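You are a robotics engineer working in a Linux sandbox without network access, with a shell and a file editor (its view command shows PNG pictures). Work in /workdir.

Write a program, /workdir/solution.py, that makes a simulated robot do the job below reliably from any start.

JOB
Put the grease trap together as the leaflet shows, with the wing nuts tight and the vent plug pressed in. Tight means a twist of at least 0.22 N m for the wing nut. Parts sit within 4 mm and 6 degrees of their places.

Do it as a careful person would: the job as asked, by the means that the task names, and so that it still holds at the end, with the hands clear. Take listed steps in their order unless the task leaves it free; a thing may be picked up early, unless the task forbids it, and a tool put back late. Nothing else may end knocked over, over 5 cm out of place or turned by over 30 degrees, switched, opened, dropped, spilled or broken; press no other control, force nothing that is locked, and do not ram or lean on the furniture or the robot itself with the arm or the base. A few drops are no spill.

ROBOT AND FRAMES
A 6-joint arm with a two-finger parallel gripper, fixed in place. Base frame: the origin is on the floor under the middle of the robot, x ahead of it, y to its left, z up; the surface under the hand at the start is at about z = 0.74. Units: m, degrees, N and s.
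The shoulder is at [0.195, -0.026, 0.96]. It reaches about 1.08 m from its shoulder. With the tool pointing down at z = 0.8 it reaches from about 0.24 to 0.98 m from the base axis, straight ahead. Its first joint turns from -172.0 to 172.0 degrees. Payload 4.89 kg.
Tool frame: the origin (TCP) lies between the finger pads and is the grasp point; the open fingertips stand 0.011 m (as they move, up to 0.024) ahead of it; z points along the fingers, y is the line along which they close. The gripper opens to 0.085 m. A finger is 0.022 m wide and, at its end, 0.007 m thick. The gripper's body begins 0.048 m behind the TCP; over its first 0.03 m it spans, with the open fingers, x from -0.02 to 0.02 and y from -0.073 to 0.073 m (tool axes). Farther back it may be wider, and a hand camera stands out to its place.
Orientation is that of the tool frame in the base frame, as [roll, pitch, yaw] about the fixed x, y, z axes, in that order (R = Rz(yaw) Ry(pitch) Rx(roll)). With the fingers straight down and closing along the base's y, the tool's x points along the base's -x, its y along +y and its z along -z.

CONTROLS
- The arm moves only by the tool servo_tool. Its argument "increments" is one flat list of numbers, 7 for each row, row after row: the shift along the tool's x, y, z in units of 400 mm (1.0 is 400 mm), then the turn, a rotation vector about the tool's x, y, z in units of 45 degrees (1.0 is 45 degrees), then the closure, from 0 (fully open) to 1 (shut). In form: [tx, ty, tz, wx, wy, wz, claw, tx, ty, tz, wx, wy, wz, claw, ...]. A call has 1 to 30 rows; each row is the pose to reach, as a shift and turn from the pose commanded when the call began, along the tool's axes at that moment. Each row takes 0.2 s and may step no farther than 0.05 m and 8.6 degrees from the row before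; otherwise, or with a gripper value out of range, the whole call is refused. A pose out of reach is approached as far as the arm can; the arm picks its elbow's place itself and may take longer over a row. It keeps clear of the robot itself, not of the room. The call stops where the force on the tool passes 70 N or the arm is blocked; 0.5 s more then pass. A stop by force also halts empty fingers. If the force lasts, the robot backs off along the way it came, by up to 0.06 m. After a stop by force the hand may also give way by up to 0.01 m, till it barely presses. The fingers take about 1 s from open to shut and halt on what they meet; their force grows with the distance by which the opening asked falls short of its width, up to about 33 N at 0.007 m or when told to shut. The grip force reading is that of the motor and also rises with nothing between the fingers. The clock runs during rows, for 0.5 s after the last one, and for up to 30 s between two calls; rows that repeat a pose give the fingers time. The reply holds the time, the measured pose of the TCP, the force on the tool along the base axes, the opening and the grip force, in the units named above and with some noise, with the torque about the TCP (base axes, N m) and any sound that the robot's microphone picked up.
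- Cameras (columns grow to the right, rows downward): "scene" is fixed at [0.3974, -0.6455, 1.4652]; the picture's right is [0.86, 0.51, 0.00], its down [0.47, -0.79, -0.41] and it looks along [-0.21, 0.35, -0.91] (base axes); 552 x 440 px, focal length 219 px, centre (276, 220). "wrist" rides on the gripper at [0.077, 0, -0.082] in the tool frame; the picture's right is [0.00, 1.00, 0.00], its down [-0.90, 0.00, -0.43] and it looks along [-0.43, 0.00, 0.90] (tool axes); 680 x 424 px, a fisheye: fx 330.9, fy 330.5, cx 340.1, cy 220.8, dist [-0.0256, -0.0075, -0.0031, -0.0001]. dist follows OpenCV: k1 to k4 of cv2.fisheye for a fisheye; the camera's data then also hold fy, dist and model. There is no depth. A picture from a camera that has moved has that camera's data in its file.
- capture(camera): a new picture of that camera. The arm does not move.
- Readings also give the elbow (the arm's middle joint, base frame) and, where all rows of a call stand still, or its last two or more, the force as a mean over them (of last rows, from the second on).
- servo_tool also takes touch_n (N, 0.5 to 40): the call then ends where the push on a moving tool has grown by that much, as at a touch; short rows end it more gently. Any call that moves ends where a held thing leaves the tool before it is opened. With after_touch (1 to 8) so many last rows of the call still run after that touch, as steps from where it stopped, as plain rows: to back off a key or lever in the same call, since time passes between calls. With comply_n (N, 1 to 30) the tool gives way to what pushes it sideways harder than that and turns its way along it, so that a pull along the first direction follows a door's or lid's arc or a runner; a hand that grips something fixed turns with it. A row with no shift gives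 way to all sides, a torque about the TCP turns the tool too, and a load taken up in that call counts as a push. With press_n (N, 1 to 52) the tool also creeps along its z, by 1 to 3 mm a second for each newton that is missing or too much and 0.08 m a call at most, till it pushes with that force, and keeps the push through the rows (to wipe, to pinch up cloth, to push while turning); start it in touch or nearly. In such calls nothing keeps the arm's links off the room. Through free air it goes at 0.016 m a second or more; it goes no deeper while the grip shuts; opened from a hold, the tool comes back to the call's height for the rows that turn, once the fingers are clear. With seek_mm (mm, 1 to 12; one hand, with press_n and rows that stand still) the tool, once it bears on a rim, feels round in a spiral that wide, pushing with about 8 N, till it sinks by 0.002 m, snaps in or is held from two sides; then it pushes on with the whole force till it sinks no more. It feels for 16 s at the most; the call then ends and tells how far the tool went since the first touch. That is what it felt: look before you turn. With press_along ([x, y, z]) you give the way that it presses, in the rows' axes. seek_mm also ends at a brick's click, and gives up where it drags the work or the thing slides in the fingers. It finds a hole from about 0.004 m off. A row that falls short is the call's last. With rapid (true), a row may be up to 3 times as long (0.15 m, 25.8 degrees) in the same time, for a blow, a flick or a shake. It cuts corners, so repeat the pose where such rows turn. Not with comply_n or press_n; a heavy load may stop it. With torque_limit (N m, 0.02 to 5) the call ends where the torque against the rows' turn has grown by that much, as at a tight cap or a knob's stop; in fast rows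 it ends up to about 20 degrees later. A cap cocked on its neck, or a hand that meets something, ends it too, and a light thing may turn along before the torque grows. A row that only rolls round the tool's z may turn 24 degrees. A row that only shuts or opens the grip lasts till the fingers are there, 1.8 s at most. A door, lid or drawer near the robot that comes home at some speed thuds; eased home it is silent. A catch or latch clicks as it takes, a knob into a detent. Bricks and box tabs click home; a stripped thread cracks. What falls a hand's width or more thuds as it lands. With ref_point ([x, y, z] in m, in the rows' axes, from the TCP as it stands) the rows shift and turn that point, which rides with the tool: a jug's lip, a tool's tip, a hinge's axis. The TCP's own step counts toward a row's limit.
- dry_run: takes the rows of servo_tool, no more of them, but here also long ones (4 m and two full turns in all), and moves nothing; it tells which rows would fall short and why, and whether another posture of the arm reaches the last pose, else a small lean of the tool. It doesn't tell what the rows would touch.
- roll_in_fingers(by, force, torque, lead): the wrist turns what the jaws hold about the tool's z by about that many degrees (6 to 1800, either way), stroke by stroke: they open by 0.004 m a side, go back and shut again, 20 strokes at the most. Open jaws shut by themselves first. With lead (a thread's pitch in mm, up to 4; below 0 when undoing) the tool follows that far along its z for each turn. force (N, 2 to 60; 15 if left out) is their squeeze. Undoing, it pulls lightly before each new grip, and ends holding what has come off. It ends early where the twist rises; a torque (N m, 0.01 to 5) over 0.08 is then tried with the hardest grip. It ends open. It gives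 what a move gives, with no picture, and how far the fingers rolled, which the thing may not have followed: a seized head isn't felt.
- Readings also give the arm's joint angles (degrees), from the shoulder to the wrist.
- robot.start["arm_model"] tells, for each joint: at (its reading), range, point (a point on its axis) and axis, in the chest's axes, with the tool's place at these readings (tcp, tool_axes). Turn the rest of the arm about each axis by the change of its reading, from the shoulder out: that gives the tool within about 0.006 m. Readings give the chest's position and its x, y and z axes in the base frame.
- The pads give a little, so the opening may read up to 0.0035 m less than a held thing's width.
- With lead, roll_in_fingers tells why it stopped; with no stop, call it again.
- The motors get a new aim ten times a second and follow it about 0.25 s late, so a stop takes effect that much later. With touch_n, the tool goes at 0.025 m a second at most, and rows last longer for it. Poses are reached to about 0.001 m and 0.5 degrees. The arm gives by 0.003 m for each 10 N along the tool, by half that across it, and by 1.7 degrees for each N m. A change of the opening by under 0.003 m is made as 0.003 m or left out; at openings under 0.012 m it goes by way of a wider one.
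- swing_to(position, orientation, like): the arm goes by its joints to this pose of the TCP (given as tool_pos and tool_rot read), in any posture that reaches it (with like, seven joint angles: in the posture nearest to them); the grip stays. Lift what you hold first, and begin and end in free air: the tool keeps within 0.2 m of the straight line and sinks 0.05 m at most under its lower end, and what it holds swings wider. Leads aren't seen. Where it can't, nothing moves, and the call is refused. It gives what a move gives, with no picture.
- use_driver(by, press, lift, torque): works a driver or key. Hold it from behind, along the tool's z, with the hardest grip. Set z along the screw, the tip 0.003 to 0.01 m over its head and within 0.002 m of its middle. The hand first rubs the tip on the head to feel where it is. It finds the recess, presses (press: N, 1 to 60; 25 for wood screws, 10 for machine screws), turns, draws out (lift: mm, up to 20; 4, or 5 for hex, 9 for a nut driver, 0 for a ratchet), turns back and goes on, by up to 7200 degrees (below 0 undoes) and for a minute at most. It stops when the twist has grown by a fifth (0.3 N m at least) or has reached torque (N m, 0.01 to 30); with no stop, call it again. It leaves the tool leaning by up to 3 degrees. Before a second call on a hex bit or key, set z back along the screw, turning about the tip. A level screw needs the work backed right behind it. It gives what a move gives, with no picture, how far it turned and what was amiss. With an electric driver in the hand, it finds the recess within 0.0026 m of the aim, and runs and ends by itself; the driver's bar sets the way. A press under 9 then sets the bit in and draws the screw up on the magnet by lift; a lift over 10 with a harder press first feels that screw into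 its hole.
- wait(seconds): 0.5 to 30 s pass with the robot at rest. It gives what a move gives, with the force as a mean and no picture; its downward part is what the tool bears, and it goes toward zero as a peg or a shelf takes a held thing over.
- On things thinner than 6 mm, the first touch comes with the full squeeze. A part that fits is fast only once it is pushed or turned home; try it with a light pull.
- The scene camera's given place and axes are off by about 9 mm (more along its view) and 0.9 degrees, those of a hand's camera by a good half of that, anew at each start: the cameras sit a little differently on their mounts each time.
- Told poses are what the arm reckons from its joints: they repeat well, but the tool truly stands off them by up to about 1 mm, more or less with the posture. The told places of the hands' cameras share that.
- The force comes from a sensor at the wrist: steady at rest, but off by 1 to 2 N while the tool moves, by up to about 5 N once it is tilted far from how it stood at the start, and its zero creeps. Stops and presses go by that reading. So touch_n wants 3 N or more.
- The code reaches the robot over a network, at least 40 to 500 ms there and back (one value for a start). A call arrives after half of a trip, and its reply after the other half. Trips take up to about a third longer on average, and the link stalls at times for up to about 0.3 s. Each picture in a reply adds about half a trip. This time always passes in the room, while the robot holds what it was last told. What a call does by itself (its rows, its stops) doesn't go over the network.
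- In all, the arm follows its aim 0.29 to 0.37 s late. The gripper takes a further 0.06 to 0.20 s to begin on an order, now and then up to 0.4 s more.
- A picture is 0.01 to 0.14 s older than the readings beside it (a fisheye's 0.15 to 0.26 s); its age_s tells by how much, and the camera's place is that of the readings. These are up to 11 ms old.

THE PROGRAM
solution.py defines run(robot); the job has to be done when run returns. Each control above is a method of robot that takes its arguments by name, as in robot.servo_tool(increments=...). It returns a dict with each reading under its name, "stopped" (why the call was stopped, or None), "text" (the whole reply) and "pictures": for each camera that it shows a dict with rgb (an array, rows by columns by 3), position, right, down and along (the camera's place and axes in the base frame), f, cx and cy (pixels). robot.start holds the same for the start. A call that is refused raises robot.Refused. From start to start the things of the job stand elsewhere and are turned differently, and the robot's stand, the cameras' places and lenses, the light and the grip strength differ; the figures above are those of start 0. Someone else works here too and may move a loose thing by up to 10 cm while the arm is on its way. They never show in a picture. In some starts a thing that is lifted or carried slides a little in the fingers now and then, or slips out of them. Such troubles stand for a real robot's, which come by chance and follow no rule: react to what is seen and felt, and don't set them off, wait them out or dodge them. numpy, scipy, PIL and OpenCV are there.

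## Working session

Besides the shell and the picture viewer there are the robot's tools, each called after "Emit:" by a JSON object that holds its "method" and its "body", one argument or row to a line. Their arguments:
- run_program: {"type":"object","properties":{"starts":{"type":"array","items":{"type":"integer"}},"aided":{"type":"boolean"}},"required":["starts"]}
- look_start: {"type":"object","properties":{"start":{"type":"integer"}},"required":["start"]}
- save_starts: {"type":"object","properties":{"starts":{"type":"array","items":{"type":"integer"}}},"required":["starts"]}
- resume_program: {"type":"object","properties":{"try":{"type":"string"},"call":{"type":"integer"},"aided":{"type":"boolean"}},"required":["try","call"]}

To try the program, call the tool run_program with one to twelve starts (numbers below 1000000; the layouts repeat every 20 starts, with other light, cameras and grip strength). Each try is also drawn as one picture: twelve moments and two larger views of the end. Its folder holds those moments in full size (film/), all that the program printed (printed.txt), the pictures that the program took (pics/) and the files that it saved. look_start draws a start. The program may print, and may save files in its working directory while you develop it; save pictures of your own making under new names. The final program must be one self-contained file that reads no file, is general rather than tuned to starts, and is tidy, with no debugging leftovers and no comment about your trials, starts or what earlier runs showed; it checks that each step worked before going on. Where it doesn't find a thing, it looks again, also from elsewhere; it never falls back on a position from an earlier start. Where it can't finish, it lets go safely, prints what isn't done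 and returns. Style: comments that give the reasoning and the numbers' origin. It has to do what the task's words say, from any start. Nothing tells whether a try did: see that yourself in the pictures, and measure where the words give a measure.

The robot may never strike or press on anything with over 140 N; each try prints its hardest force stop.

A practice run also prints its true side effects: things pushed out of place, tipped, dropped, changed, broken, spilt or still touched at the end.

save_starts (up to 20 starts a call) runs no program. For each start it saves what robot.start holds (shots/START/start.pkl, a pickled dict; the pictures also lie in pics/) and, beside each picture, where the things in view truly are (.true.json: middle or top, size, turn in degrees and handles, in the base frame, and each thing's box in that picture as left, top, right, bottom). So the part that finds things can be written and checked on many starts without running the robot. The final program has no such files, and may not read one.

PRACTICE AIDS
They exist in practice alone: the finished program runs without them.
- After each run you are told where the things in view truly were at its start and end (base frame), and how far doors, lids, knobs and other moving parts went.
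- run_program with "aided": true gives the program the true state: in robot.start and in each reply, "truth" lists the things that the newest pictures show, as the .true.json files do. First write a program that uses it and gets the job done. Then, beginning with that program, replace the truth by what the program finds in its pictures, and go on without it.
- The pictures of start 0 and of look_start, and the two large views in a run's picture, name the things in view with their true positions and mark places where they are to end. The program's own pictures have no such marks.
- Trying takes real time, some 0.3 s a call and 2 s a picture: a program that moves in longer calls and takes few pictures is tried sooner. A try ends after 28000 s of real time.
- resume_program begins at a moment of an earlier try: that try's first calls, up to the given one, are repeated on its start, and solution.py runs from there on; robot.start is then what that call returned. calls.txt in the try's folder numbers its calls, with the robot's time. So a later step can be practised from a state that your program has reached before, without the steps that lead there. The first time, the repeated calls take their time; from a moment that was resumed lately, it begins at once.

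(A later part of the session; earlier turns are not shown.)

View /workdir/v/a.png

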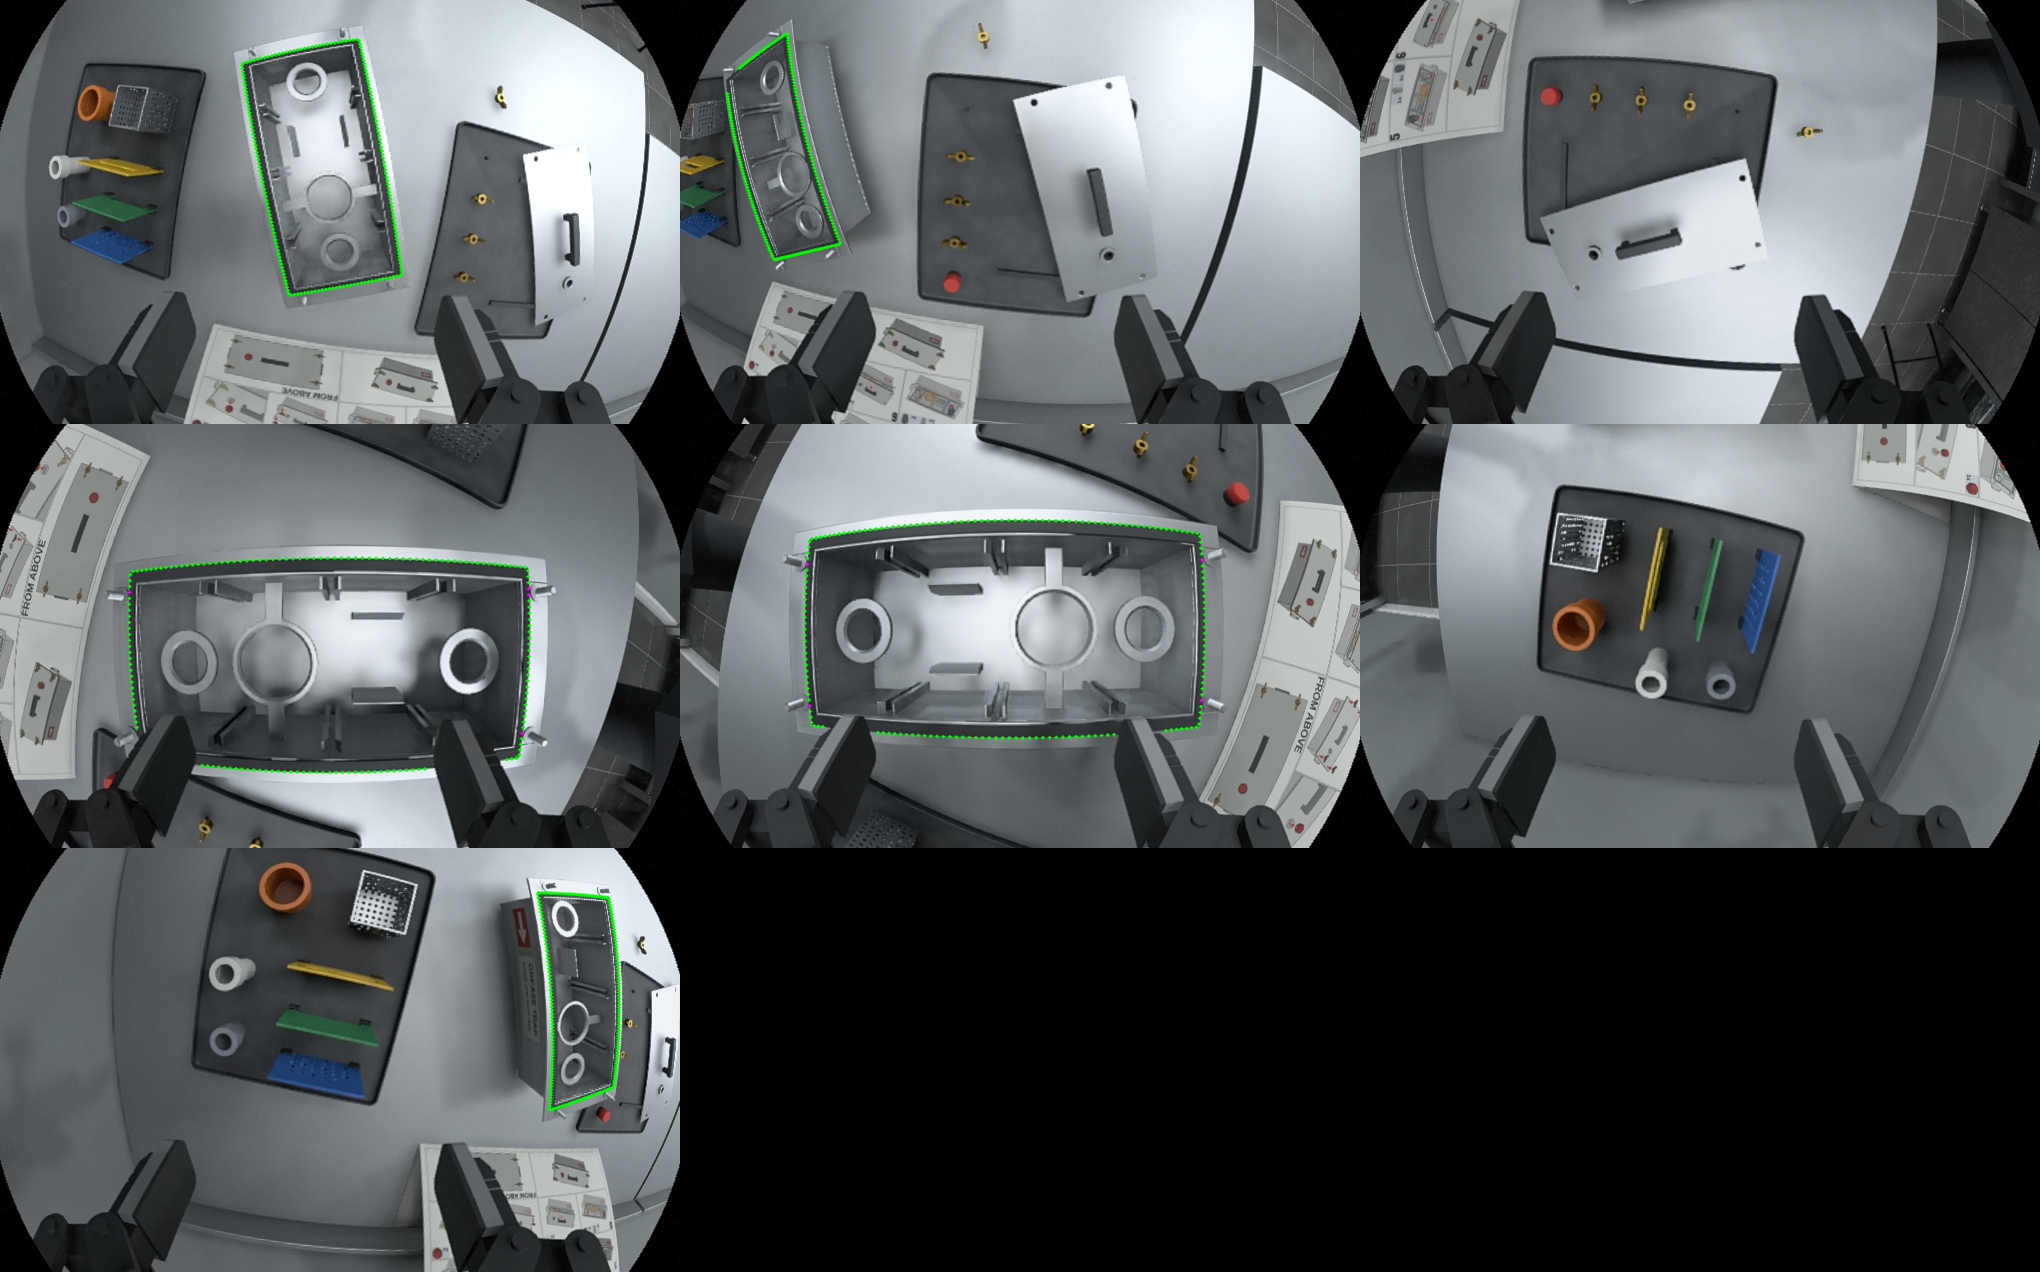

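```bash
cd /workdir/dev; wc -l *.py; cat p1_geom.py
```

```text
   32 dbg.py
   27 e1.py
   36 e2.py
   78 e3.py
   43 e4.py
   82 e5.py
    7 e6.py
   41 explib.py
   22 lg.py
   18 ov.py
  231 p1_geom.py
  197 p2_view.py
   50 p2b_search.py
   94 p3_things.py
  113 p4_arm.py
  114 p5_find.py
    9 shots.py
   17 show.py
    8 t1.py
   16 t10.py
   15 t11.py
    6 t2.py
   34 t3.py
   14 t4.py
   17 t5.py
   42 t6.py
   10 t7.py
   16 t8.py
   10 t9.py
   87 vis.py
 1486 total
import copy
from itertools import combinations, product

import cv2
import numpy as np
from scipy.fft import fft2, ifft2, next_fast_len
from scipy.ndimage import map_coordinates
from scipy.spatial.transform import Rotation

MM = 0.001
UP = np.array([0.0, 0.0, 1.0])


# ----------------------------------------------------------------------------------------------
# Poses and shapes
# ----------------------------------------------------------------------------------------------

def turn(x=0.0, y=0.0, z=0.0):
    """Rotation matrix from degrees about the fixed x, y and z axes, in that order."""
    return Rotation.from_euler("xyz", [x, y, z], degrees=True).as_matrix()


def spin(vector):
    """Rotation matrix from a rotation vector in radians."""
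    return cv2.Rodrigues(np.asarray(vector, float))[0]


def spin_of(matrix):
    return Rotation.from_matrix(matrix).as_rotvec()


def wrap(angle, period=360.0):
    return (angle + period / 2) % period - period / 2


def unit(vector):
    return vector / (np.linalg.norm(vector, axis=-1, keepdims=True) + 1e-12)


class Pose:
    """A place and an orientation. a * b chains two poses; pose(points) maps points out of it."""

    def __init__(self, p=(0, 0, 0), R=None):
        self.p = np.array(p, float)
        self.R = np.eye(3) if R is None else np.array(R, float)

    def __call__(self, points):
        return np.asarray(points, float) @ self.R.T + self.p

    def __mul__(self, other):
        return Pose(self(other.p), self.R @ other.R)

    def inverse(self):
        return Pose(-self.p @ self.R, self.R.T)

    def shifted(self, by):
        return Pose(self.p + by, self.R)

    def raised(self, by):
        return self.shifted(UP * by)

    def turned(self, degrees):
        """Turned about its own z."""
        return Pose(self.p, self.R @ turn(z=degrees))

    def at_height(self, z):
        return Pose([self.p[0], self.p[1], z], self.R)

    @property
    def yaw(self):
        return np.degrees(np.arctan2(self.R[1, 0], self.R[0, 0]))

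    @property
    def tilt(self):
        return np.degrees(np.arccos(min(1.0, abs(self.R[2, 2]))))


def upright(p, yaw=0.0):
    return Pose(p, turn(z=yaw))


def box(x, y, z):
    """Corners of a box, from (low, high) in mm along each axis."""
    return np.array([(a, b, c) for a in x for b in y for c in z], float) * MM


def drum(radius, z, sides=24):
    """Corners of an upright cylinder, from its radius and (low, high) in mm."""
    a = np.arange(sides) * 2 * np.pi / sides
    return np.array([(radius * np.cos(t), radius * np.sin(t), h) for h in z for t in a]) * MM


class Edges:
    """Points along edges, with their directions. Outlines run counter-clockwise seen from above;
    sign is +1 where the outside is the brighter side, -1 where it is darker, 0 where it may be either."""

    def __init__(self, points, along, sign):
        self.points, self.along = np.reshape(points, (-1, 3)), np.reshape(along, (-1, 3))
        self.sign = np.broadcast_to(sign, len(self.points)).astype(float)

    def __add__(self, other):
        return Edges(np.vstack([self.points, other.points]), np.vstack([self.along, other.along]),
                     np.r_[self.sign, other.sign])

    def where(self, keep):
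        return Edges(self.points[keep], self.along[keep], self.sign[keep])


NO_EDGES = Edges([], [], 0)


def line(a, b, sign, step):
    count = max(1, int(round(np.linalg.norm(b - a) / step)))
    share = (np.arange(count) + 0.5) / count
    return Edges(a + share[:, None] * (b - a), np.tile(unit(b - a), (count, 1)), sign)


def rectangle(half_x, half_y, z, sign, step=4):
    corners = np.array([(half_x, -half_y, z), (half_x, half_y, z), (-half_x, half_y, z), (-half_x, -half_y, z)]) * MM
    return sum((line(corners[i - 1], corners[i], sign, step * MM) for i in range(4)), NO_EDGES)


def circle(x, y, z, radius, sign, count=32):
    a = np.arange(count) * 2 * np.pi / count
    points = np.c_[x + radius * np.cos(a), y + radius * np.sin(a), np.full(count, z)] * MM
    return Edges(points, np.c_[-np.sin(a), np.cos(a), 0 * a], sign)


def blocked(eye, points, boxes, margin):
    """Whether the sight line from eye to each point passes through one of the axis-parallel boxes."""
    ray = points - eye
    ray = np.where(np.abs(ray) < 1e-9, 1e-9, ray)
    hit = np.zeros(len(points), bool)
    for corners in boxes:
        a, b = (corners.min(0) - margin - eye) / ray, (corners.max(0) + margin - eye) / ray
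        enter, leave = np.minimum(a, b).max(1), np.maximum(a, b).min(1)
        hit |= (enter < leave) & (enter < 1) & (leave > 0)
    return hit


# ----------------------------------------------------------------------------------------------
# The hand and the arm's reach
# ----------------------------------------------------------------------------------------------

FULL_OPENING = 0.085
HAND_CAMERA = np.array([0.077, 0.0, -0.082])       # place and axis in the tool frame, from the data sheet
CAMERA_AXIS = np.array([-0.43, 0.0, 0.903])
FINGERS_DOWN = np.diag([-1.0, 1.0, -1.0])


def hand_rotation(yaw, pitch=0.0, roll=0.0):
    """Fingers down, with the hand camera looking toward yaw; at a pitch of -25 it looks straight down."""
    return turn(roll, 0, yaw) @ turn(y=-pitch) @ FINGERS_DOWN


def hand_yaw(R):
    return np.degrees(np.arctan2(-R[0, 1], R[1, 1]))


def finger_reach(opening):
    """How far the fingertips stand ahead of the TCP. They swing on 57 mm links, which gives
    the data sheet's 11 mm when open and 24 mm when shut."""
    return np.sqrt(0.0572 ** 2 - (opening / 2 - 0.0049) ** 2) - 0.0328


def finger_boxes(opening):
    """Pads, finger backs and knuckles as boxes in the tool frame."""
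    y, tip = opening / 2 / MM, finger_reach(opening) / MM
    one = [box((-11, 11), (y, y + 7.5), (tip - 38, tip)),
           box((-8, 8), (y + 7, y + 13), (tip - 38, tip - 16)),
           box((-19, 19), (y - 1, y + 18), (tip - 62, tip - 37)),
           box((-14, 14), (y + 10, y + 33), (tip - 62, tip - 30)),
           box((-20, 20), (min(y - 1, 12), max(y + 33, 65)), (-100, -36 - 0.1 * y))]
    return one + [corners * [1, -1, 1] for corners in one]


def hand_points(opening):
    """Points along the hand's outer edges, 6 mm apart: fingers, round body, the block on its back, camera."""
    points = [drum(39, np.arange(-150, -60, 10))]
    for corners in finger_boxes(opening) + [box((-60, -30), (-22, 22), (-120, -70)), box((30, 104), (-25, 25), (-125, -66))]:
        points.append(corners)
        points += [line(a, b, 0, 6 * MM).points for a, b in combinations(corners, 2) if (a != b).sum() == 1]
    return np.vstack(points)


def gap(points, pose, corners):
    """The least distance from the points to the block under a thing's top (negative inside it)."""
    local = pose.inverse()(points)
    out = np.maximum(local - corners.max(0), (corners.min(0) - local) * [1, 1, 0] - UP)
    return (np.linalg.norm(np.maximum(out, 0), axis=1) + np.minimum(out.max(1), 0)).min()


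# The arm, from its model: the first joint's axis at shoulder height, the wrist's offsets and,
# a little short of the 0.817 m of the straight arm, the farthest that the wrist is asked to go.
SHOULDER = np.array([0.06, 0.0, 0.96])
WRIST_BACK, WRIST_SIDE, WRIST_OUT = 0.242, 0.134, 0.100
STRETCH = 0.803
WRIST_RANGE = 168      # the last joint stops at 175 degrees


def posture(hand):
    """For a pose of the tool: how far the arm is stretched, its heading, and the last joint's angle."""
    x, y, z = hand.R.T
    wrist = hand.p - WRIST_BACK * z - SHOULDER
    heading = np.arctan2(wrist[1], wrist[0]) - np.arcsin(min(1.0, WRIST_SIDE / np.hypot(*wrist[:2])))
    left = np.array([-np.sin(heading), np.cos(heading), 0])
    out = unit(np.cross(z, left))
    stretch = np.linalg.norm(wrist - WRIST_OUT * out - WRIST_SIDE * left)
    return stretch, np.degrees(heading), np.degrees(np.arctan2(out @ y, -out @ x))


def wrist_angle(hand):
    return posture(hand)[2]


def within_reach(hand):
    """The pose, drawn in toward the robot as far as need be."""
    for _ in range(3):
        stretch, heading, _ = posture(hand)
        hand = hand.shifted(turn(z=heading) @ [min(0.0, STRETCH - stretch), 0, 0])
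    return hand


def viewpoint(target, distance, yaw, pitch):
    """A pose from which the hand camera looks at the target, with the yaw eased off the wrist's stop."""
    for _ in range(2):
        R = hand_rotation(yaw, pitch)
        hand = Pose(target - R @ (HAND_CAMERA + distance * CAMERA_AXIS), R)
        angle = wrist_angle(hand)
        yaw += angle - np.clip(angle, 5 - WRIST_RANGE, WRIST_RANGE - 5)
    return hand
```

```bash
cd /workdir/dev; cat p2_view.py p2b_search.py
```

```text
# ----------------------------------------------------------------------------------------------
# Pictures
# ----------------------------------------------------------------------------------------------

# Middle hue and half width of each paint, in degrees, after white balance.
HUES = {"red": (0, 11), "orange": (21, 11), "yellow": (44, 12), "brass": (43, 16), "green": (138, 35),
        "blue": (219, 20)}


class View:
    """One picture with its camera. mount is the hand camera's correction (shift and rotation vector
    in its own axes); all of that camera's views share the one array."""

    def __init__(self, picture, mount=None, tool=None, opening=FULL_OPENING):
        self.picture, self.tool, self.screens = picture, tool, finger_boxes(opening)
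        self.mount = np.zeros(6) if mount is None else mount
        u, _, vt = np.linalg.svd(np.stack([picture["right"], picture["down"], picture["along"]], 1))
        self.told = Pose(picture["position"], u @ vt)
        self.fisheye = picture.get("model") == "fisheye"
        self.focal = np.array([picture["f"], picture.get("fy", picture["f"])])
        self.centre = np.array([picture["cx"], picture["cy"]]) - 0.5
        self.size = np.array(picture["rgb"].shape[1::-1])
        self.channels = {}

    @property
    def camera(self):
        return self.told * Pose(self.mount[:3], spin(self.mount[3:]))

    def bend(self, angle):
        k, a2 = self.picture["dist"], angle * angle
        return angle * (1 + a2 * (k[0] + a2 * (k[1] + a2 * (k[2] + a2 * k[3]))))

    def project(self, points):
        q = self.camera.inverse()(points)
        if self.fisheye:
            r = np.hypot(q[..., 0], q[..., 1]) + 1e-12
            scale = self.bend(np.minimum(np.arctan2(r, q[..., 2]), 1.5)) / r
        else:
            scale = 1 / np.maximum(q[..., 2], 1e-3)
        return q[..., :2] * scale[..., None] * self.focal + self.centre

    def rays(self, pixels):
        q = (np.reshape(pixels, (-1, 2)) - self.centre) / self.focal
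        if not self.fisheye:
            return unit(np.c_[q, np.ones(len(q))]) @ self.camera.R.T
        r = np.linalg.norm(q, axis=1)
        angle = r.copy()
        for _ in range(6):
            angle += r - self.bend(angle)
        return np.c_[unit(q) * np.sin(angle)[:, None], np.cos(angle)] @ self.camera.R.T

    def on_level(self, pixels, z):
        """Where the pixels' sight lines meet the level z."""
        eye, rays = self.camera.p, self.rays(pixels)
        return eye + rays * ((z - eye[2]) / np.minimum(rays[:, 2], -1e-3))[:, None]

    def shows(self, points, margin=1.5 * MM):
        """Whether points lie in the picture (the fisheye's is a disc) and aren't behind the fingers."""
        pixels = self.project(points)
        inside = ((pixels > 3) & (pixels < self.size - 4)).all(1)
        if self.fisheye:
            inside &= np.linalg.norm(pixels - self.centre, axis=1) < 0.47 * self.size[0]
        if self.tool is not None:
            back = self.tool.inverse()
            inside &= ~blocked(back(self.camera.p), back(points), self.screens, margin)
        return inside

    def past(self, corners):
        """This view, less what lies behind a held thing (its corners in the tool frame)."""
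        view = copy.copy(self)
        view.screens = self.screens + [corners]
        return view

    def balanced(self):
        """The picture without its colour cast. Most of the room is grey, so the median tint is the cast."""
        if "rgb" not in self.channels:
            rgb = cv2.GaussianBlur(self.picture["rgb"].astype(np.float32), (0, 0), 0.7)
            mid = rgb[(rgb.min(2) > 35) & (rgb.max(2) < 235)]
            tint = np.median(mid / mid.mean(1, keepdims=True), 0) if len(mid) > 100 else np.ones(3)
            self.channels["rgb"] = (rgb / tint).astype(np.float32)
        return self.channels["rgb"]

    def channel(self, name):
        """The brightness for "grey"; for a paint's name, how strongly each pixel is coloured with it.
        That strength mixes linearly in the blur, so its steepest step lies on the true contour."""
        if name not in self.channels:
            if name == "grey":
                image = cv2.GaussianBlur(self.picture["rgb"].astype(np.float32).mean(2), (0, 0), 0.6)
            else:
                hue, saturation, value = cv2.split(cv2.cvtColor(self.balanced(), cv2.COLOR_RGB2HSV))
                middle, width = HUES[name]
                near = np.clip((1.5 * width - np.abs(wrap(hue - middle))) / (0.5 * width), 0, 1)
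                image = near * saturation * value
            self.channels[name] = image.astype(np.float32)
        return self.channels[name]


def silhouette(view, pose, solids, step):
    """The outer contour of a union of convex solids as the view sees it, in the thing's own frame."""
    eye = pose.inverse()(view.camera.p)
    ahead = unit(np.vstack(solids).mean(0) - eye)
    right = unit(np.cross(ahead, np.eye(3)[np.argmin(np.abs(ahead))]))
    frame = np.stack([right, np.cross(right, ahead)], 1)

    def flat(points):
        return ((points - eye) @ frame / np.maximum((points - eye) @ ahead, 1e-3)[:, None] * 1000).astype(np.float32)

    orders = [cv2.convexHull(flat(s), returnPoints=False)[:, 0] for s in solids]
    hulls = [flat(s)[order] for s, order in zip(solids, orders)]
    contour = NO_EDGES
    for i, (solid, order) in enumerate(zip(solids, orders)):
        edges = sum((line(solid[a], solid[b], -1, step) for a, b in zip(np.roll(order, 1), order)), NO_EDGES)
        for j, hull in enumerate(hulls):
            if j != i:
                edges = edges.where([cv2.pointPolygonTest(hull, (float(u), float(v)), True) < -2
                                     for u, v in flat(edges.points)])
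        contour += edges
    return contour


class Trace:
    """A model's edges in one view, each matched with the steepest step within reach pixels across it."""

    def __init__(self, view, pose, edges, channel, reach):
        self.view = view
        edges = edges.where(view.shows(pose(edges.points)))
        self.edges = edges
        points = pose(edges.points)
        at = view.project(points)
        along = unit(view.project(points + 1e-4 * edges.along @ pose.R.T) - at)
        self.across = np.c_[-along[:, 1], along[:, 0]]
        offsets = np.arange(-reach - 1, reach + 1.01, 0.5)
        grid = (at[:, None, None] + offsets[None, :, None, None] * self.across[:, None, None]
                + np.array([-1, 0, 1])[None, None, :, None] * along[:, None, None])
        profile = map_coordinates(view.channel(channel), [grid[..., 1], grid[..., 0]], order=1, mode="nearest").mean(2)
        slope, offsets = profile[:, 2:] - profile[:, :-2], offsets[1:-1]
        slope = np.where(edges.sign[:, None] == 0, np.abs(slope), slope * edges.sign[:, None])
        peak = np.zeros_like(slope)
        peak[:, 1:-1] = (slope[:, 1:-1] >= slope[:, :-2]) & (slope[:, 1:-1] > slope[:, 2:])
        # The root and the fall-off let a fair step near the model win over a glaring one farther off.
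        merit = peak * np.sqrt(np.maximum(slope, 0)) * (1 - 0.5 * (offsets / (reach + 1)) ** 2)
        k, i = np.clip(merit.argmax(1), 1, len(offsets) - 2), np.arange(len(at))
        before, top, after = slope[i, k - 1], slope[i, k], slope[i, k + 1]
        shift = np.clip(0.25 * (before - after) / np.minimum(before - 2 * top + after, -1e-6), -0.5, 0.5)
        self.found = at + (offsets[k] + shift)[:, None] * self.across
        self.weight = np.clip((top - 2.0) / 4.0, 0, 1) * peak[i, k]      # steps under 2 grey levels are grain

    def misses(self, pose):
        return ((self.view.project(pose(self.edges.points)) - self.found) * self.across).sum(1)


class Fit:
    """A fitted pose. support is the share of the visible edge points that lie on an edge of the picture."""

    def __init__(self, pose, traces, agree):
        self.pose, self.traces = pose, traces
        self.count = sum(len(a) for a in agree)
        self.support = sum(a.sum() for a in agree) / max(self.count, 1)


def fit_edges(views, thing, pose, leeway, reaches, calibrate=False):
    """Moves a thing's model till its edges lie on those in the pictures (robust Gauss-Newton).
    leeway: how far it may be off along and about its own x, y, z (mm, degrees). reaches: the search
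    width in pixels of each round. With calibrate, the hand camera's mount is fitted as well."""
    mount = views[0].mount
    start = mount.copy()
    # The seventh unknown is the blur's bias: it moves every edge toward its dark side by part of a pixel.
    scale = np.r_[np.array(leeway[:3]) * MM, np.radians(leeway[3:]), 0.3]
    if calibrate:
        scale = np.r_[scale, [6 * MM] * 3, [np.radians(0.7)] * 3]      # the data sheet's mount errors
    free = np.flatnonzero(scale)
    x = np.zeros(len(scale))

    def placed(x):
        if calibrate:
            mount[:] = x[7:] * scale[7:] + start
        return pose * Pose(x[:3] * scale[:3], spin(x[3:6] * scale[3:6]))

    def misses(x):
        now = placed(x)
        return np.concatenate([t.misses(now) + t.edges.sign * x[6] * -scale[6] for t in traces])

    for reach in reaches:
        now = placed(x)
        traces = [Trace(view, now, edges, channel, reach) for view in views
                  for edges, channel in thing.outlines(view, now)]
        weight = np.concatenate([t.weight for t in traces])
        for _ in range(4):
            miss = misses(x)
            slopes = np.stack([(misses(x + 1e-3 * np.eye(len(x))[k]) - miss) / 1e-3 for k in free], 1)
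            # Neighbouring points share their errors, so each counts as if it were good to 1 pixel only.
            w = weight / (1 + (miss / max(0.5, reach / 4)) ** 2)
            x[free] -= np.linalg.solve(slopes.T * w @ slopes + np.eye(len(free)), slopes.T * w @ miss + x[free])
    agree = (np.abs(misses(x)) < 1.0) & (weight > 0.2)
    return Fit(placed(x), traces, np.split(agree, np.cumsum([len(t.weight) for t in traces])[:-1]))


def edge_field(views, grid, z, channel, power):
    """The direction in which a channel rises, as complex numbers on a level grid, averaged over the
    views. Only what truly lies at that level falls on the same cell in all of them. With power 2
    the angle is doubled, which makes a step up and a step down count alike."""
    points = np.dstack([grid, np.full(grid.shape[:2], z)])
    total, count = 0, 0
    for view in views:
        pixels = view.project(points).astype(np.float32)
        image = cv2.GaussianBlur(cv2.remap(view.channel(channel), pixels, None, cv2.INTER_LINEAR), (0, 0), 0.8)
        slope = (cv2.Sobel(image, -1, 1, 0) + 1j * cv2.Sobel(image, -1, 0, 1)) / 8
        seen = view.shows(points[::3, ::3].reshape(-1, 3), 5 * MM).reshape(points[::3, ::3].shape[:2])
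        seen = cv2.resize(seen.astype(np.float32), slope.shape, interpolation=cv2.INTER_LINEAR) > 0.99
        total, count = total + seen * (slope / (np.abs(slope) + 2.5)) ** power, count + seen
    return (total / np.maximum(count, min(2, len(views)))).astype(np.complex64)


def candidates(views, thing, middle, span, most):
    """The upright poses, within span of middle and at its level, whose cues match the views best."""
    size = np.abs(thing.corners[:, :2]).max()
    cell = np.clip(size / 12, 1.5 * MM, 3 * MM)
    n = next_fast_len(int(2 * (span + size) / cell))
    steps = (np.arange(n) - n // 2) * cell
    grid = np.dstack(np.meshgrid(steps, steps)) + middle[:2]
    groups = []
    for edges, channel in thing.cues:
        for z, power in {(p[2], 1 if s else 2) for p, s in zip(edges.points, edges.sign)}:
            part = edges.where((edges.points[:, 2] == z) & ((edges.sign == 0) == (power == 2)))
            outward = (part.along[:, 1] - 1j * part.along[:, 0]) * np.where(part.sign, part.sign, 1)
            field = fft2(edge_field(views, grid, middle[2] + z, channel, power))
            groups.append((field, (part.points[:, 0] + 1j * part.points[:, 1]) / cell, outward, power))
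    best, best_yaw = np.full((n, n), -np.inf), np.zeros((n, n))
    for yaw in np.arange(0, min(max(thing.period, 1), 180), np.degrees(1.5 * cell / size)):
        turned, spectrum = np.exp(1j * np.radians(yaw)), 0
        for field, places, outward, power in groups:
            kernel = np.zeros((n, n), np.complex64)
            at = np.round(places * turned)
            np.add.at(kernel, (at.imag.astype(int), at.real.astype(int)), (outward * turned) ** power)
            spectrum = spectrum + field * np.conj(fft2(kernel))
        score = ifft2(spectrum).real / sum(len(group[1]) for group in groups)
        best_yaw[score > best] = yaw
        best = np.maximum(best, score)
    best[np.linalg.norm(grid - middle[:2], axis=2) > span] = 0
    found = []
    while len(found) < most and best.max() > 0.15:
        peak = np.unravel_index(best.argmax(), best.shape)
        found.append(upright([*grid[peak], middle[2]], best_yaw[peak])); found[-1].score = best.max()
        best[np.linalg.norm(grid - grid[peak], axis=2) < max(0.5 * size, 15 * MM)] = 0
    return found
```

```bash
cd /workdir/dev; cat p3_things.py p4_arm.py p5_find.py
```

```text
# ----------------------------------------------------------------------------------------------
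# The kit. Sizes are in mm, measured on the parts; each frame has z up and its origin on the top face.
# ----------------------------------------------------------------------------------------------

TABLE = 0.740
TRAY = TABLE + 4 * MM


class Thing:
    """solids: its convex pieces. marks: edges of its top side that show in brightness. paint: its
    colour, if its contour shows by that. period: the turn after which it looks the same (0: round).
    cues: the level outlines to search for, each with its channel."""

    def __init__(self, name, solids, marks=NO_EDGES, paint=None, period=360, cues=None):
        self.name, self.solids, self.marks, self.paint, self.period = name, solids, marks, paint, period
        self.cues = cues or [(marks, "grey")]
        self.corners = np.vstack(solids)
        self.height = -self.corners[:, 2].min()
        self.size = np.abs(self.corners[:, :2]).max()

    def outlines(self, view, pose):
        found = [(self.marks, "grey")] if len(self.marks.points) else []
        if self.paint:
            found.append((silhouette(view, pose, self.solids, min(3 * MM, self.size / 10)), self.paint))
        return found


class Part(Thing):
    """A thing that is put in. seat: its origin in the tank's frame; rim: the level there of what
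    it is lowered past. width: what the fingers close on; grip_z: the level of the fingertips in its
    own frame; opening: the fingers' opening around it; across: the hand's yaws relative to it.
    leeway: how far off a guess of its pose may be (mm along, degrees about its axes)."""

    def handled(self, seat, width, opening, grip_z, across=(0,), rim=0, stand=None, leeway=(6, 6, 1, 0, 0, 6)):
        self.seat, self.rim = Pose(np.array(seat) * MM), rim * MM
        self.width, self.opening, self.grip_z, self.across = width * MM, opening * MM, grip_z * MM, across
        self.level = TRAY + (self.height if stand is None else stand * MM)
        self.doubt = 0.5
        self.leeway = (*leeway[:5], leeway[5] if self.period else 0)
        return self


def baffle(colour, x):
    top_edge = line(np.array([0, -53.5, 0]) * MM, np.array([0, 53.5, 0]) * MM, 0, 3 * MM)
    part = Part(colour + " baffle", [box((-1.5, 1.5), (-53.5, 53.5), (-95, 0))], NO_EDGES, colour, 180, [(top_edge, colour)])
    return part.handled((x, 0, -8.5), 3, 20, -18, across=(90,), leeway=(6, 6, 1, 0, 2, 6))


def tube(name, head, bore, head_height, shank, height, paint=None):
    rings = circle(0, 0, 0, head, -1) + circle(0, 0, 0, bore, 1)
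    cues = [(rings, "grey")] + ([(circle(0, 0, 0, head, -1), paint)] if paint else [])
    return Part(name, [drum(head, (-head_height, 0)), drum(shank, (-height, -head_height))], rings, paint, 0, cues)


def wing(side):
    outline = [(5, -9), (15.5, -5), (18, 6), (14, 10), (6, 0)]
    return np.array([(side * x, y, z) for x, z in outline for y in (-1.8, 1.8)]) * MM


# The tank's origin is in the middle of the gasket's top, 113 mm over the table; x points to the outlet.
TANK_TOP = TABLE + 113 * MM
STUD_TOP, LID_TOP = 17, 3
STUDS = [(138, 48), (-138, -48), (138, -48), (-138, 48)]      # crosswise, so that the lid is drawn down evenly
GASKET = rectangle(131, 64, 0, 1)
TANK = Thing("tank", [box((-152, 152), (-72, 72), (-113, 0))], GASKET, period=180,
             cues=[(GASKET + rectangle(148, 72, 0, 0, 8), "grey")])
# Only the cup's ring, which is off the middle, tells the empty tank's ends apart.
CUP_RING = Thing("cup ring", TANK.solids, circle(36, 0, -33.5, 29.5, 0, 48) + circle(36, 0, -33.5, 25.5, 0, 48))

BLUE, YELLOW, GREEN = baffle("blue", -75), baffle("yellow", -3), baffle("green", 75)
BASKET = Part("strainer basket", [box((-28, 28), (-28, 28), (-90, 0))],
              rectangle(28, 28, 0, -1) + rectangle(26, 26, 0, 1), None, 90,
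              [(rectangle(29, 29, 0, -1) + rectangle(25, 25, 0, 1), "grey")]).handled((-39, 0, -13.5), 56, 72, -15)
CUP = tube("skimming cup", 27.5, 21.3, 20, 23.5, 65, "orange").handled((36, 0, -13), 55, 72, -14)
INLET = tube("inlet pipe", 18, 10.6, 24, 13.5, 54).handled((-102, 0, -9.5), 35, 52, -15)
OUTLET = tube("outlet pipe", 18, 10.6, 24, 13.5, 84).handled((102, 0, -9.5), 35, 52, -15)

# The lid's origin is in the middle of its plate; x points to the vent. It may lie aslant on its tray's rails.
VENT = Thing("vent", [drum(11.5, (0, 8))], circle(85, 0, 8, 7.1, 1, 24))
PLATE = rectangle(148, 72, 0, 0, 6)
HANDLE = rectangle(43, 8, 29, 1)
LID = Part("lid", [box((-148, 148), (-72, 72), (-3, 0)), box((-43, 43), (-8, 8), (20, 30))],
           sum((circle(x, y, 0, 4.1, 1, 10) for x, y in STUDS), PLATE + VENT.marks), cues=[(PLATE + HANDLE, "grey")])
LID.handled((0, 0, LID_TOP), 16, 35, 12, across=(0, 180), rim=STUD_TOP, stand=9, leeway=(6, 6, 5, 4, 4, 4))

# A nut's origin is on top of its hub, with x along the wings, which rise 10 mm above it. Held by the
# hub, it stays in line with the tool, and once the hub slips the pads drive the wings.
NUT = Part("wing nut", [drum(6.5, (-11, 0), 16), wing(1), wing(-1)], circle(0, 0, 0, 3.3, 1, 14), "brass", 180,
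           [(rectangle(18, 3, 0, -1, 2) + circle(0, 0, 0, 6.5, -1, 16), "brass")])
NUT.handled((0, 0, LID_TOP + 11), 13, 30, -7, rim=STUD_TOP, stand=10, leeway=(5, 5, 3, 0, 0, 15))
PLUG = Part("vent plug", [drum(12, (-14, 0)), drum(6.5, (-24, -14))], NO_EDGES, "red", 0, [(circle(0, 0, 0, 12, -1), "red")])
PLUG.handled((85, 0, 26), 24, 44, -9, rim=STUD_TOP, stand=26)


# ----------------------------------------------------------------------------------------------
# Moving
# ----------------------------------------------------------------------------------------------

class Trouble(Exception):
    """A step didn't work."""


class Arm:
    """Moves the tool to poses in the base frame and keeps the latest readings."""

    def __init__(self, robot):
        self.robot, self.mount = robot, np.zeros(6)
        self.note(robot.start)
        self.aim = self.pose                       # the commanded pose, from which rows count
        self.claw = float(np.clip(1 - self.opening / FULL_OPENING, 0, 1))

    def note(self, reply):
        self.reply = reply
        self.pose = Pose(reply["tool_pos"], turn(*reply["tool_rot"]))
        self.opening = reply["gripper_width"]
        self.twist = reply["moment"][2]

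    def send(self, poses, claws=None, **options):
        """Runs through the poses, 30 rows a call. Returns why it stopped early, or None."""
        claws = claws or [self.claw] * len(poses)
        for first in range(0, len(poses), 30):
            back, rows = self.aim.inverse(), []
            for pose, self.claw in zip(poses[first:first + 30], claws[first:]):
                step = back * pose
                rows += [*step.p / 0.4, *np.degrees(spin_of(step.R)) / 45, self.claw]
            self.note(self.robot.servo_tool(increments=[float(v) for v in rows], **options))
            stopped = self.reply["stopped"]
            # A stop or a press leaves the command where the tool got to. Where only the height
            # is in doubt the rest is kept, since the measured pose is up to 1 mm off the command.
            if options.keys() & {"seek_mm", "comply_n"} or (stopped and "row's line" not in self.reply["text"]):
                self.aim = self.pose
            else:
                self.aim = pose.at_height(self.pose.p[2]) if stopped or "press_n" in options else pose
            if stopped:
                return stopped
        return None

    def path(self, goals, step):
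        """Rows along straight lines through the goals, with a half step at both ends of each leg."""
        poses, start = [], self.aim
        for goal in goals:
            shift, rotation = goal.p - start.p, spin_of(goal.R @ start.R.T)
            count = int(np.ceil(max(np.linalg.norm(shift) / step, np.degrees(np.linalg.norm(rotation)) / 8) - 1e-6))
            shares = np.r_[(np.arange(count) + 0.5) / count, 1] if count > 1 else [1] * count
            for share in shares:
                pose = within_reach(Pose(start.p + share * shift, spin(share * rotation) @ start.R))
                last = poses[-1] if poses else self.aim
                if np.linalg.norm(pose.p - last.p) > 0.049:
                    poses.append(Pose((pose.p + last.p) / 2, pose.R))
                poses.append(pose)
            start = goal
        return poses or [self.aim]

    def move(self, *goals, step=0.04, rest=1):
        """Through free air; any stop is a trouble."""
        poses = self.path(goals, step)
        stopped = self.send(poses + poses[-1:] * rest)
        if stopped:
            raise Trouble(f"the arm was stopped: {stopped}")

    def travel(self, goal, height, opening=None):
        """Up to the height, across and down to the goal. On the way the hand turns in the sense
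        that doesn't take the last joint past its stop."""
        if opening is not None:
            self.claw = 1 - opening / FULL_OPENING
        start = self.aim
        (_, heading, angle), (_, end_heading, end_angle) = posture(start), posture(goal)
        yaw, end_yaw = hand_yaw(start.R), hand_yaw(goal.R)
        sweep = angle - end_angle + wrap(end_heading - heading)
        sweep += wrap(end_yaw - yaw - sweep)
        lean, end_lean = turn(z=-yaw) @ start.R, turn(z=-end_yaw) @ goal.R
        a, b = start.at_height(max(start.p[2], height)), goal.at_height(max(goal.p[2], height))
        legs = int(abs(sweep) // 120) + 1
        way = [Pose(a.p + s * (b.p - a.p), turn(z=yaw + s * sweep) @ spin(s * spin_of(end_lean @ lean.T)) @ lean)
               for s in np.arange(1, legs + 1) / legs]
        self.move(a, *way, goal)

    def lower(self, to, force=6):
        """Straight down to a height, slowly; says whether it ended at a touch of that many newtons."""
        return self.send(self.path([self.aim.at_height(to)], 0.04), touch_n=force) is not None

    def press(self, force, rows=8, **options):
        self.send([self.aim] * rows, press_n=force, press_along=[float(v) for v in -UP @ self.aim.R], **options)

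    def grip(self, opening):
        self.send([self.aim] * 2, [1 - opening / FULL_OPENING] * 2)

    def settle(self, goal, point=(0, 0, 0)):
        """Goes to the goal and trims the command till a point that rides with the tool is where the
        goal puts it. The joints stick a little, so misses under 0.6 mm can't be trimmed away."""
        self.move(goal)
        for _ in range(2):
            miss, twist = goal(point) - self.pose(point), spin_of(goal.R @ self.pose.R.T)
            askew = np.linalg.norm(twist) > np.radians(0.5)
            if np.linalg.norm(miss[:2]) < 0.6 * MM and not askew:
                break
            R = spin(0.6 * twist * askew) @ self.aim.R
            self.move(Pose(self.aim(point) + 0.7 * miss - R @ point, R))

    def look(self, camera="wrist"):
        return self.view(self.robot.capture(camera=camera), camera)

    def view(self, reply, camera):
        picture = reply["pictures"][camera]
        return View(picture, self.mount, self.pose, self.opening) if camera == "wrist" else View(picture)


# ----------------------------------------------------------------------------------------------
# Finding things
# ----------------------------------------------------------------------------------------------

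ROUGH, FINE = (8, 5, 3, 2), (4, 3, 2)      # search widths in pixels, round by round
CLEAR = 0.93                               # at this height the empty hand passes over the finished trap
MOVED = 0.13                               # how far around its last place a thing is looked for first


def apart(a, b):
    return np.linalg.norm(a.p[:2] - b.p[:2])


def facing(views, pose, mark):
    """The pose or its half turn, whichever clearly shows the mark; None if neither does."""
    poses = pose, pose.turned(180)
    a, b = (fit_edges(views, mark, p, (1.5, 1.5, 1.5, 0, 0, 0), (3, 2)).support for p in poses)
    _say('facing', mark.name, round(a, 2), round(b, 2))  #DBG
    return poses[int(b > a)] if abs(a - b) > 0.2 else None


def matches(views, part, middle, span, most=4):
    """The places within span of middle at which the views show the part, best first."""
    poses = candidates(views, part, np.r_[middle[:2], part.level], span, most)
    fits = [fit_edges(views, part, pose, part.leeway, FINE) for pose in poses]
    _say('matches', part.name, [(_ps(f.pose), round(p.score, 2), round(f.support, 2), f.count) for f, p in zip(fits, poses)])  #DBG
    return sorted((fit for fit in fits if fit.support > part.doubt), key=lambda fit: -fit.support)


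class Bench:
    """Knows where the tank and the loose parts are, and looks for them."""

    def __init__(self, arm):
        self.arm = arm
        self.tank = None
        self.views = []            # the latest overview of the bench
        self.places = {}           # part: where such parts were last seen

    def look_at(self, target, distance, yaw, pitch, opening=None):
        self.arm.travel(viewpoint(target, distance, yaw, pitch), CLEAR, opening)
        return self.arm.look()

    def heading(self):
        return np.degrees(np.arctan2(*(self.tank.p - SHOULDER)[1::-1]))

    def find_tank(self):
        """Looks in the first pictures, then all round from higher up. The hand only turns on the
        spot for that, since nothing is known yet about the walls."""
        arm = self.arm
        views = [arm.view(arm.robot.start, camera) for camera in ("scene", "wrist")]
        for angle in (0, 80, 160, -80, -160, None):
            # A single picture with an uncorrected camera leaves the height in doubt, too.
            fits = [fit_edges([view], TANK, pose, (10, 10, 15, 0, 0, 3), (3, 2, 2)) for view in views
                    for pose in candidates([view], TANK, np.array([0.4, 0, TANK_TOP]), 0.8, 2)]
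            _say('tank?', [(_ps(f.pose), round(f.support, 2), f.count) for f in fits])  #DBG
            fits = [fit for fit in fits if fit.support > 0.87 and fit.count > 140]
            if fits:
                self.tank = max(fits, key=lambda fit: fit.support).pose.at_height(TANK_TOP)
                view = self.tank_from_above()
                if view:
                    return view
            if angle is not None:
                high = Pose([*arm.aim.p[:2], 1.15], hand_rotation(posture(arm.aim)[1] - angle, 10))
                arm.travel(high, 1.15, FULL_OPENING)
                views = [arm.look("scene"), arm.look()]
        raise Trouble("the tank wasn't found")

    def tank_from_above(self):
        """Finds the tank near its last place. Returns the view, or None."""
        view = self.look_at(self.tank.p + turn(z=self.heading()) @ [0.06, 0, 0], 0.36, self.heading(), -15)
        for pose in candidates([view], TANK, self.tank.p, MOVED, 2):
            fit = fit_edges([view], TANK, pose, (10, 10, 6, 0, 0, 3), ROUGH)
            _say('tank above', _ps(fit.pose), round(fit.support, 2), fit.count)  #DBG
            if fit.support > 0.75:
                self.tank = upright([*fit.pose.p[:2], TANK_TOP], self.tank.yaw + wrap(fit.pose.yaw - self.tank.yaw, 180))
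                return view
        return None

    def beside_tank(self, side, across, reach=0.0):
        """A view of the bench to the tank's left (side 1) or right (-1). The fingers hide the picture's
        far part, so the camera aims 80 mm beyond the middle of what it is to show."""
        yaw = self.heading() + 90 * side * across
        middle = self.tank.p + turn(z=self.heading()) @ [0.03 + reach, 0.3 * side, -0.07]
        return self.look_at(middle + turn(z=yaw) @ [0.08, 0, 0], 0.42, yaw, -5, FULL_OPENING)

    def survey(self):
        """Takes the overview and corrects the hand camera's mount on the tank: views from opposite
        sides, near and far, only agree on the gasket's place once the mount is right."""
        for _ in range(3):
            views = [self.find_tank() if self.tank is None else self.tank_from_above()]
            if views[0] is None:
                self.tank = None
                continue
            views += [self.beside_tank(1, False), self.beside_tank(1, True)]
            yaw = self.heading() + 90 + wrap(self.tank.yaw - self.heading(), 180)
            views += [self.look_at(self.tank.p, 0.2, yaw + half, -22) for half in (0, 180)]
            views += [self.beside_tank(-1, True), self.beside_tank(-1, False)]
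            fit = fit_edges(views, TANK, self.tank, (10, 10, 0.5, 0, 0, 3), (16, 10, 6, 3, 2), calibrate=True)
            tank = facing(views[3:5], fit.pose, CUP_RING)
            _say('tank', _ps(fit.pose), round(fit.support, 2), fit.count, self.arm.mount.round(4))  #DBG
            if fit.support > 0.75 and tank:
                self.tank, self.views = tank, views
                return
            self.arm.mount[:] = 0
        raise Trouble("the tank couldn't be measured")

    def over_tank(self, pose):
        return gap(pose.p[None], self.tank, TANK.corners + [0, 0, 0.1]) < 0

    def note_places(self, part, views):
        fits = matches(views, part, self.tank.p, 0.62, 9 if part is NUT else 5)
        self.places[part] = [fit.pose for fit in fits if not self.over_tank(fit.pose)][:4 if part is NUT else 1]
```

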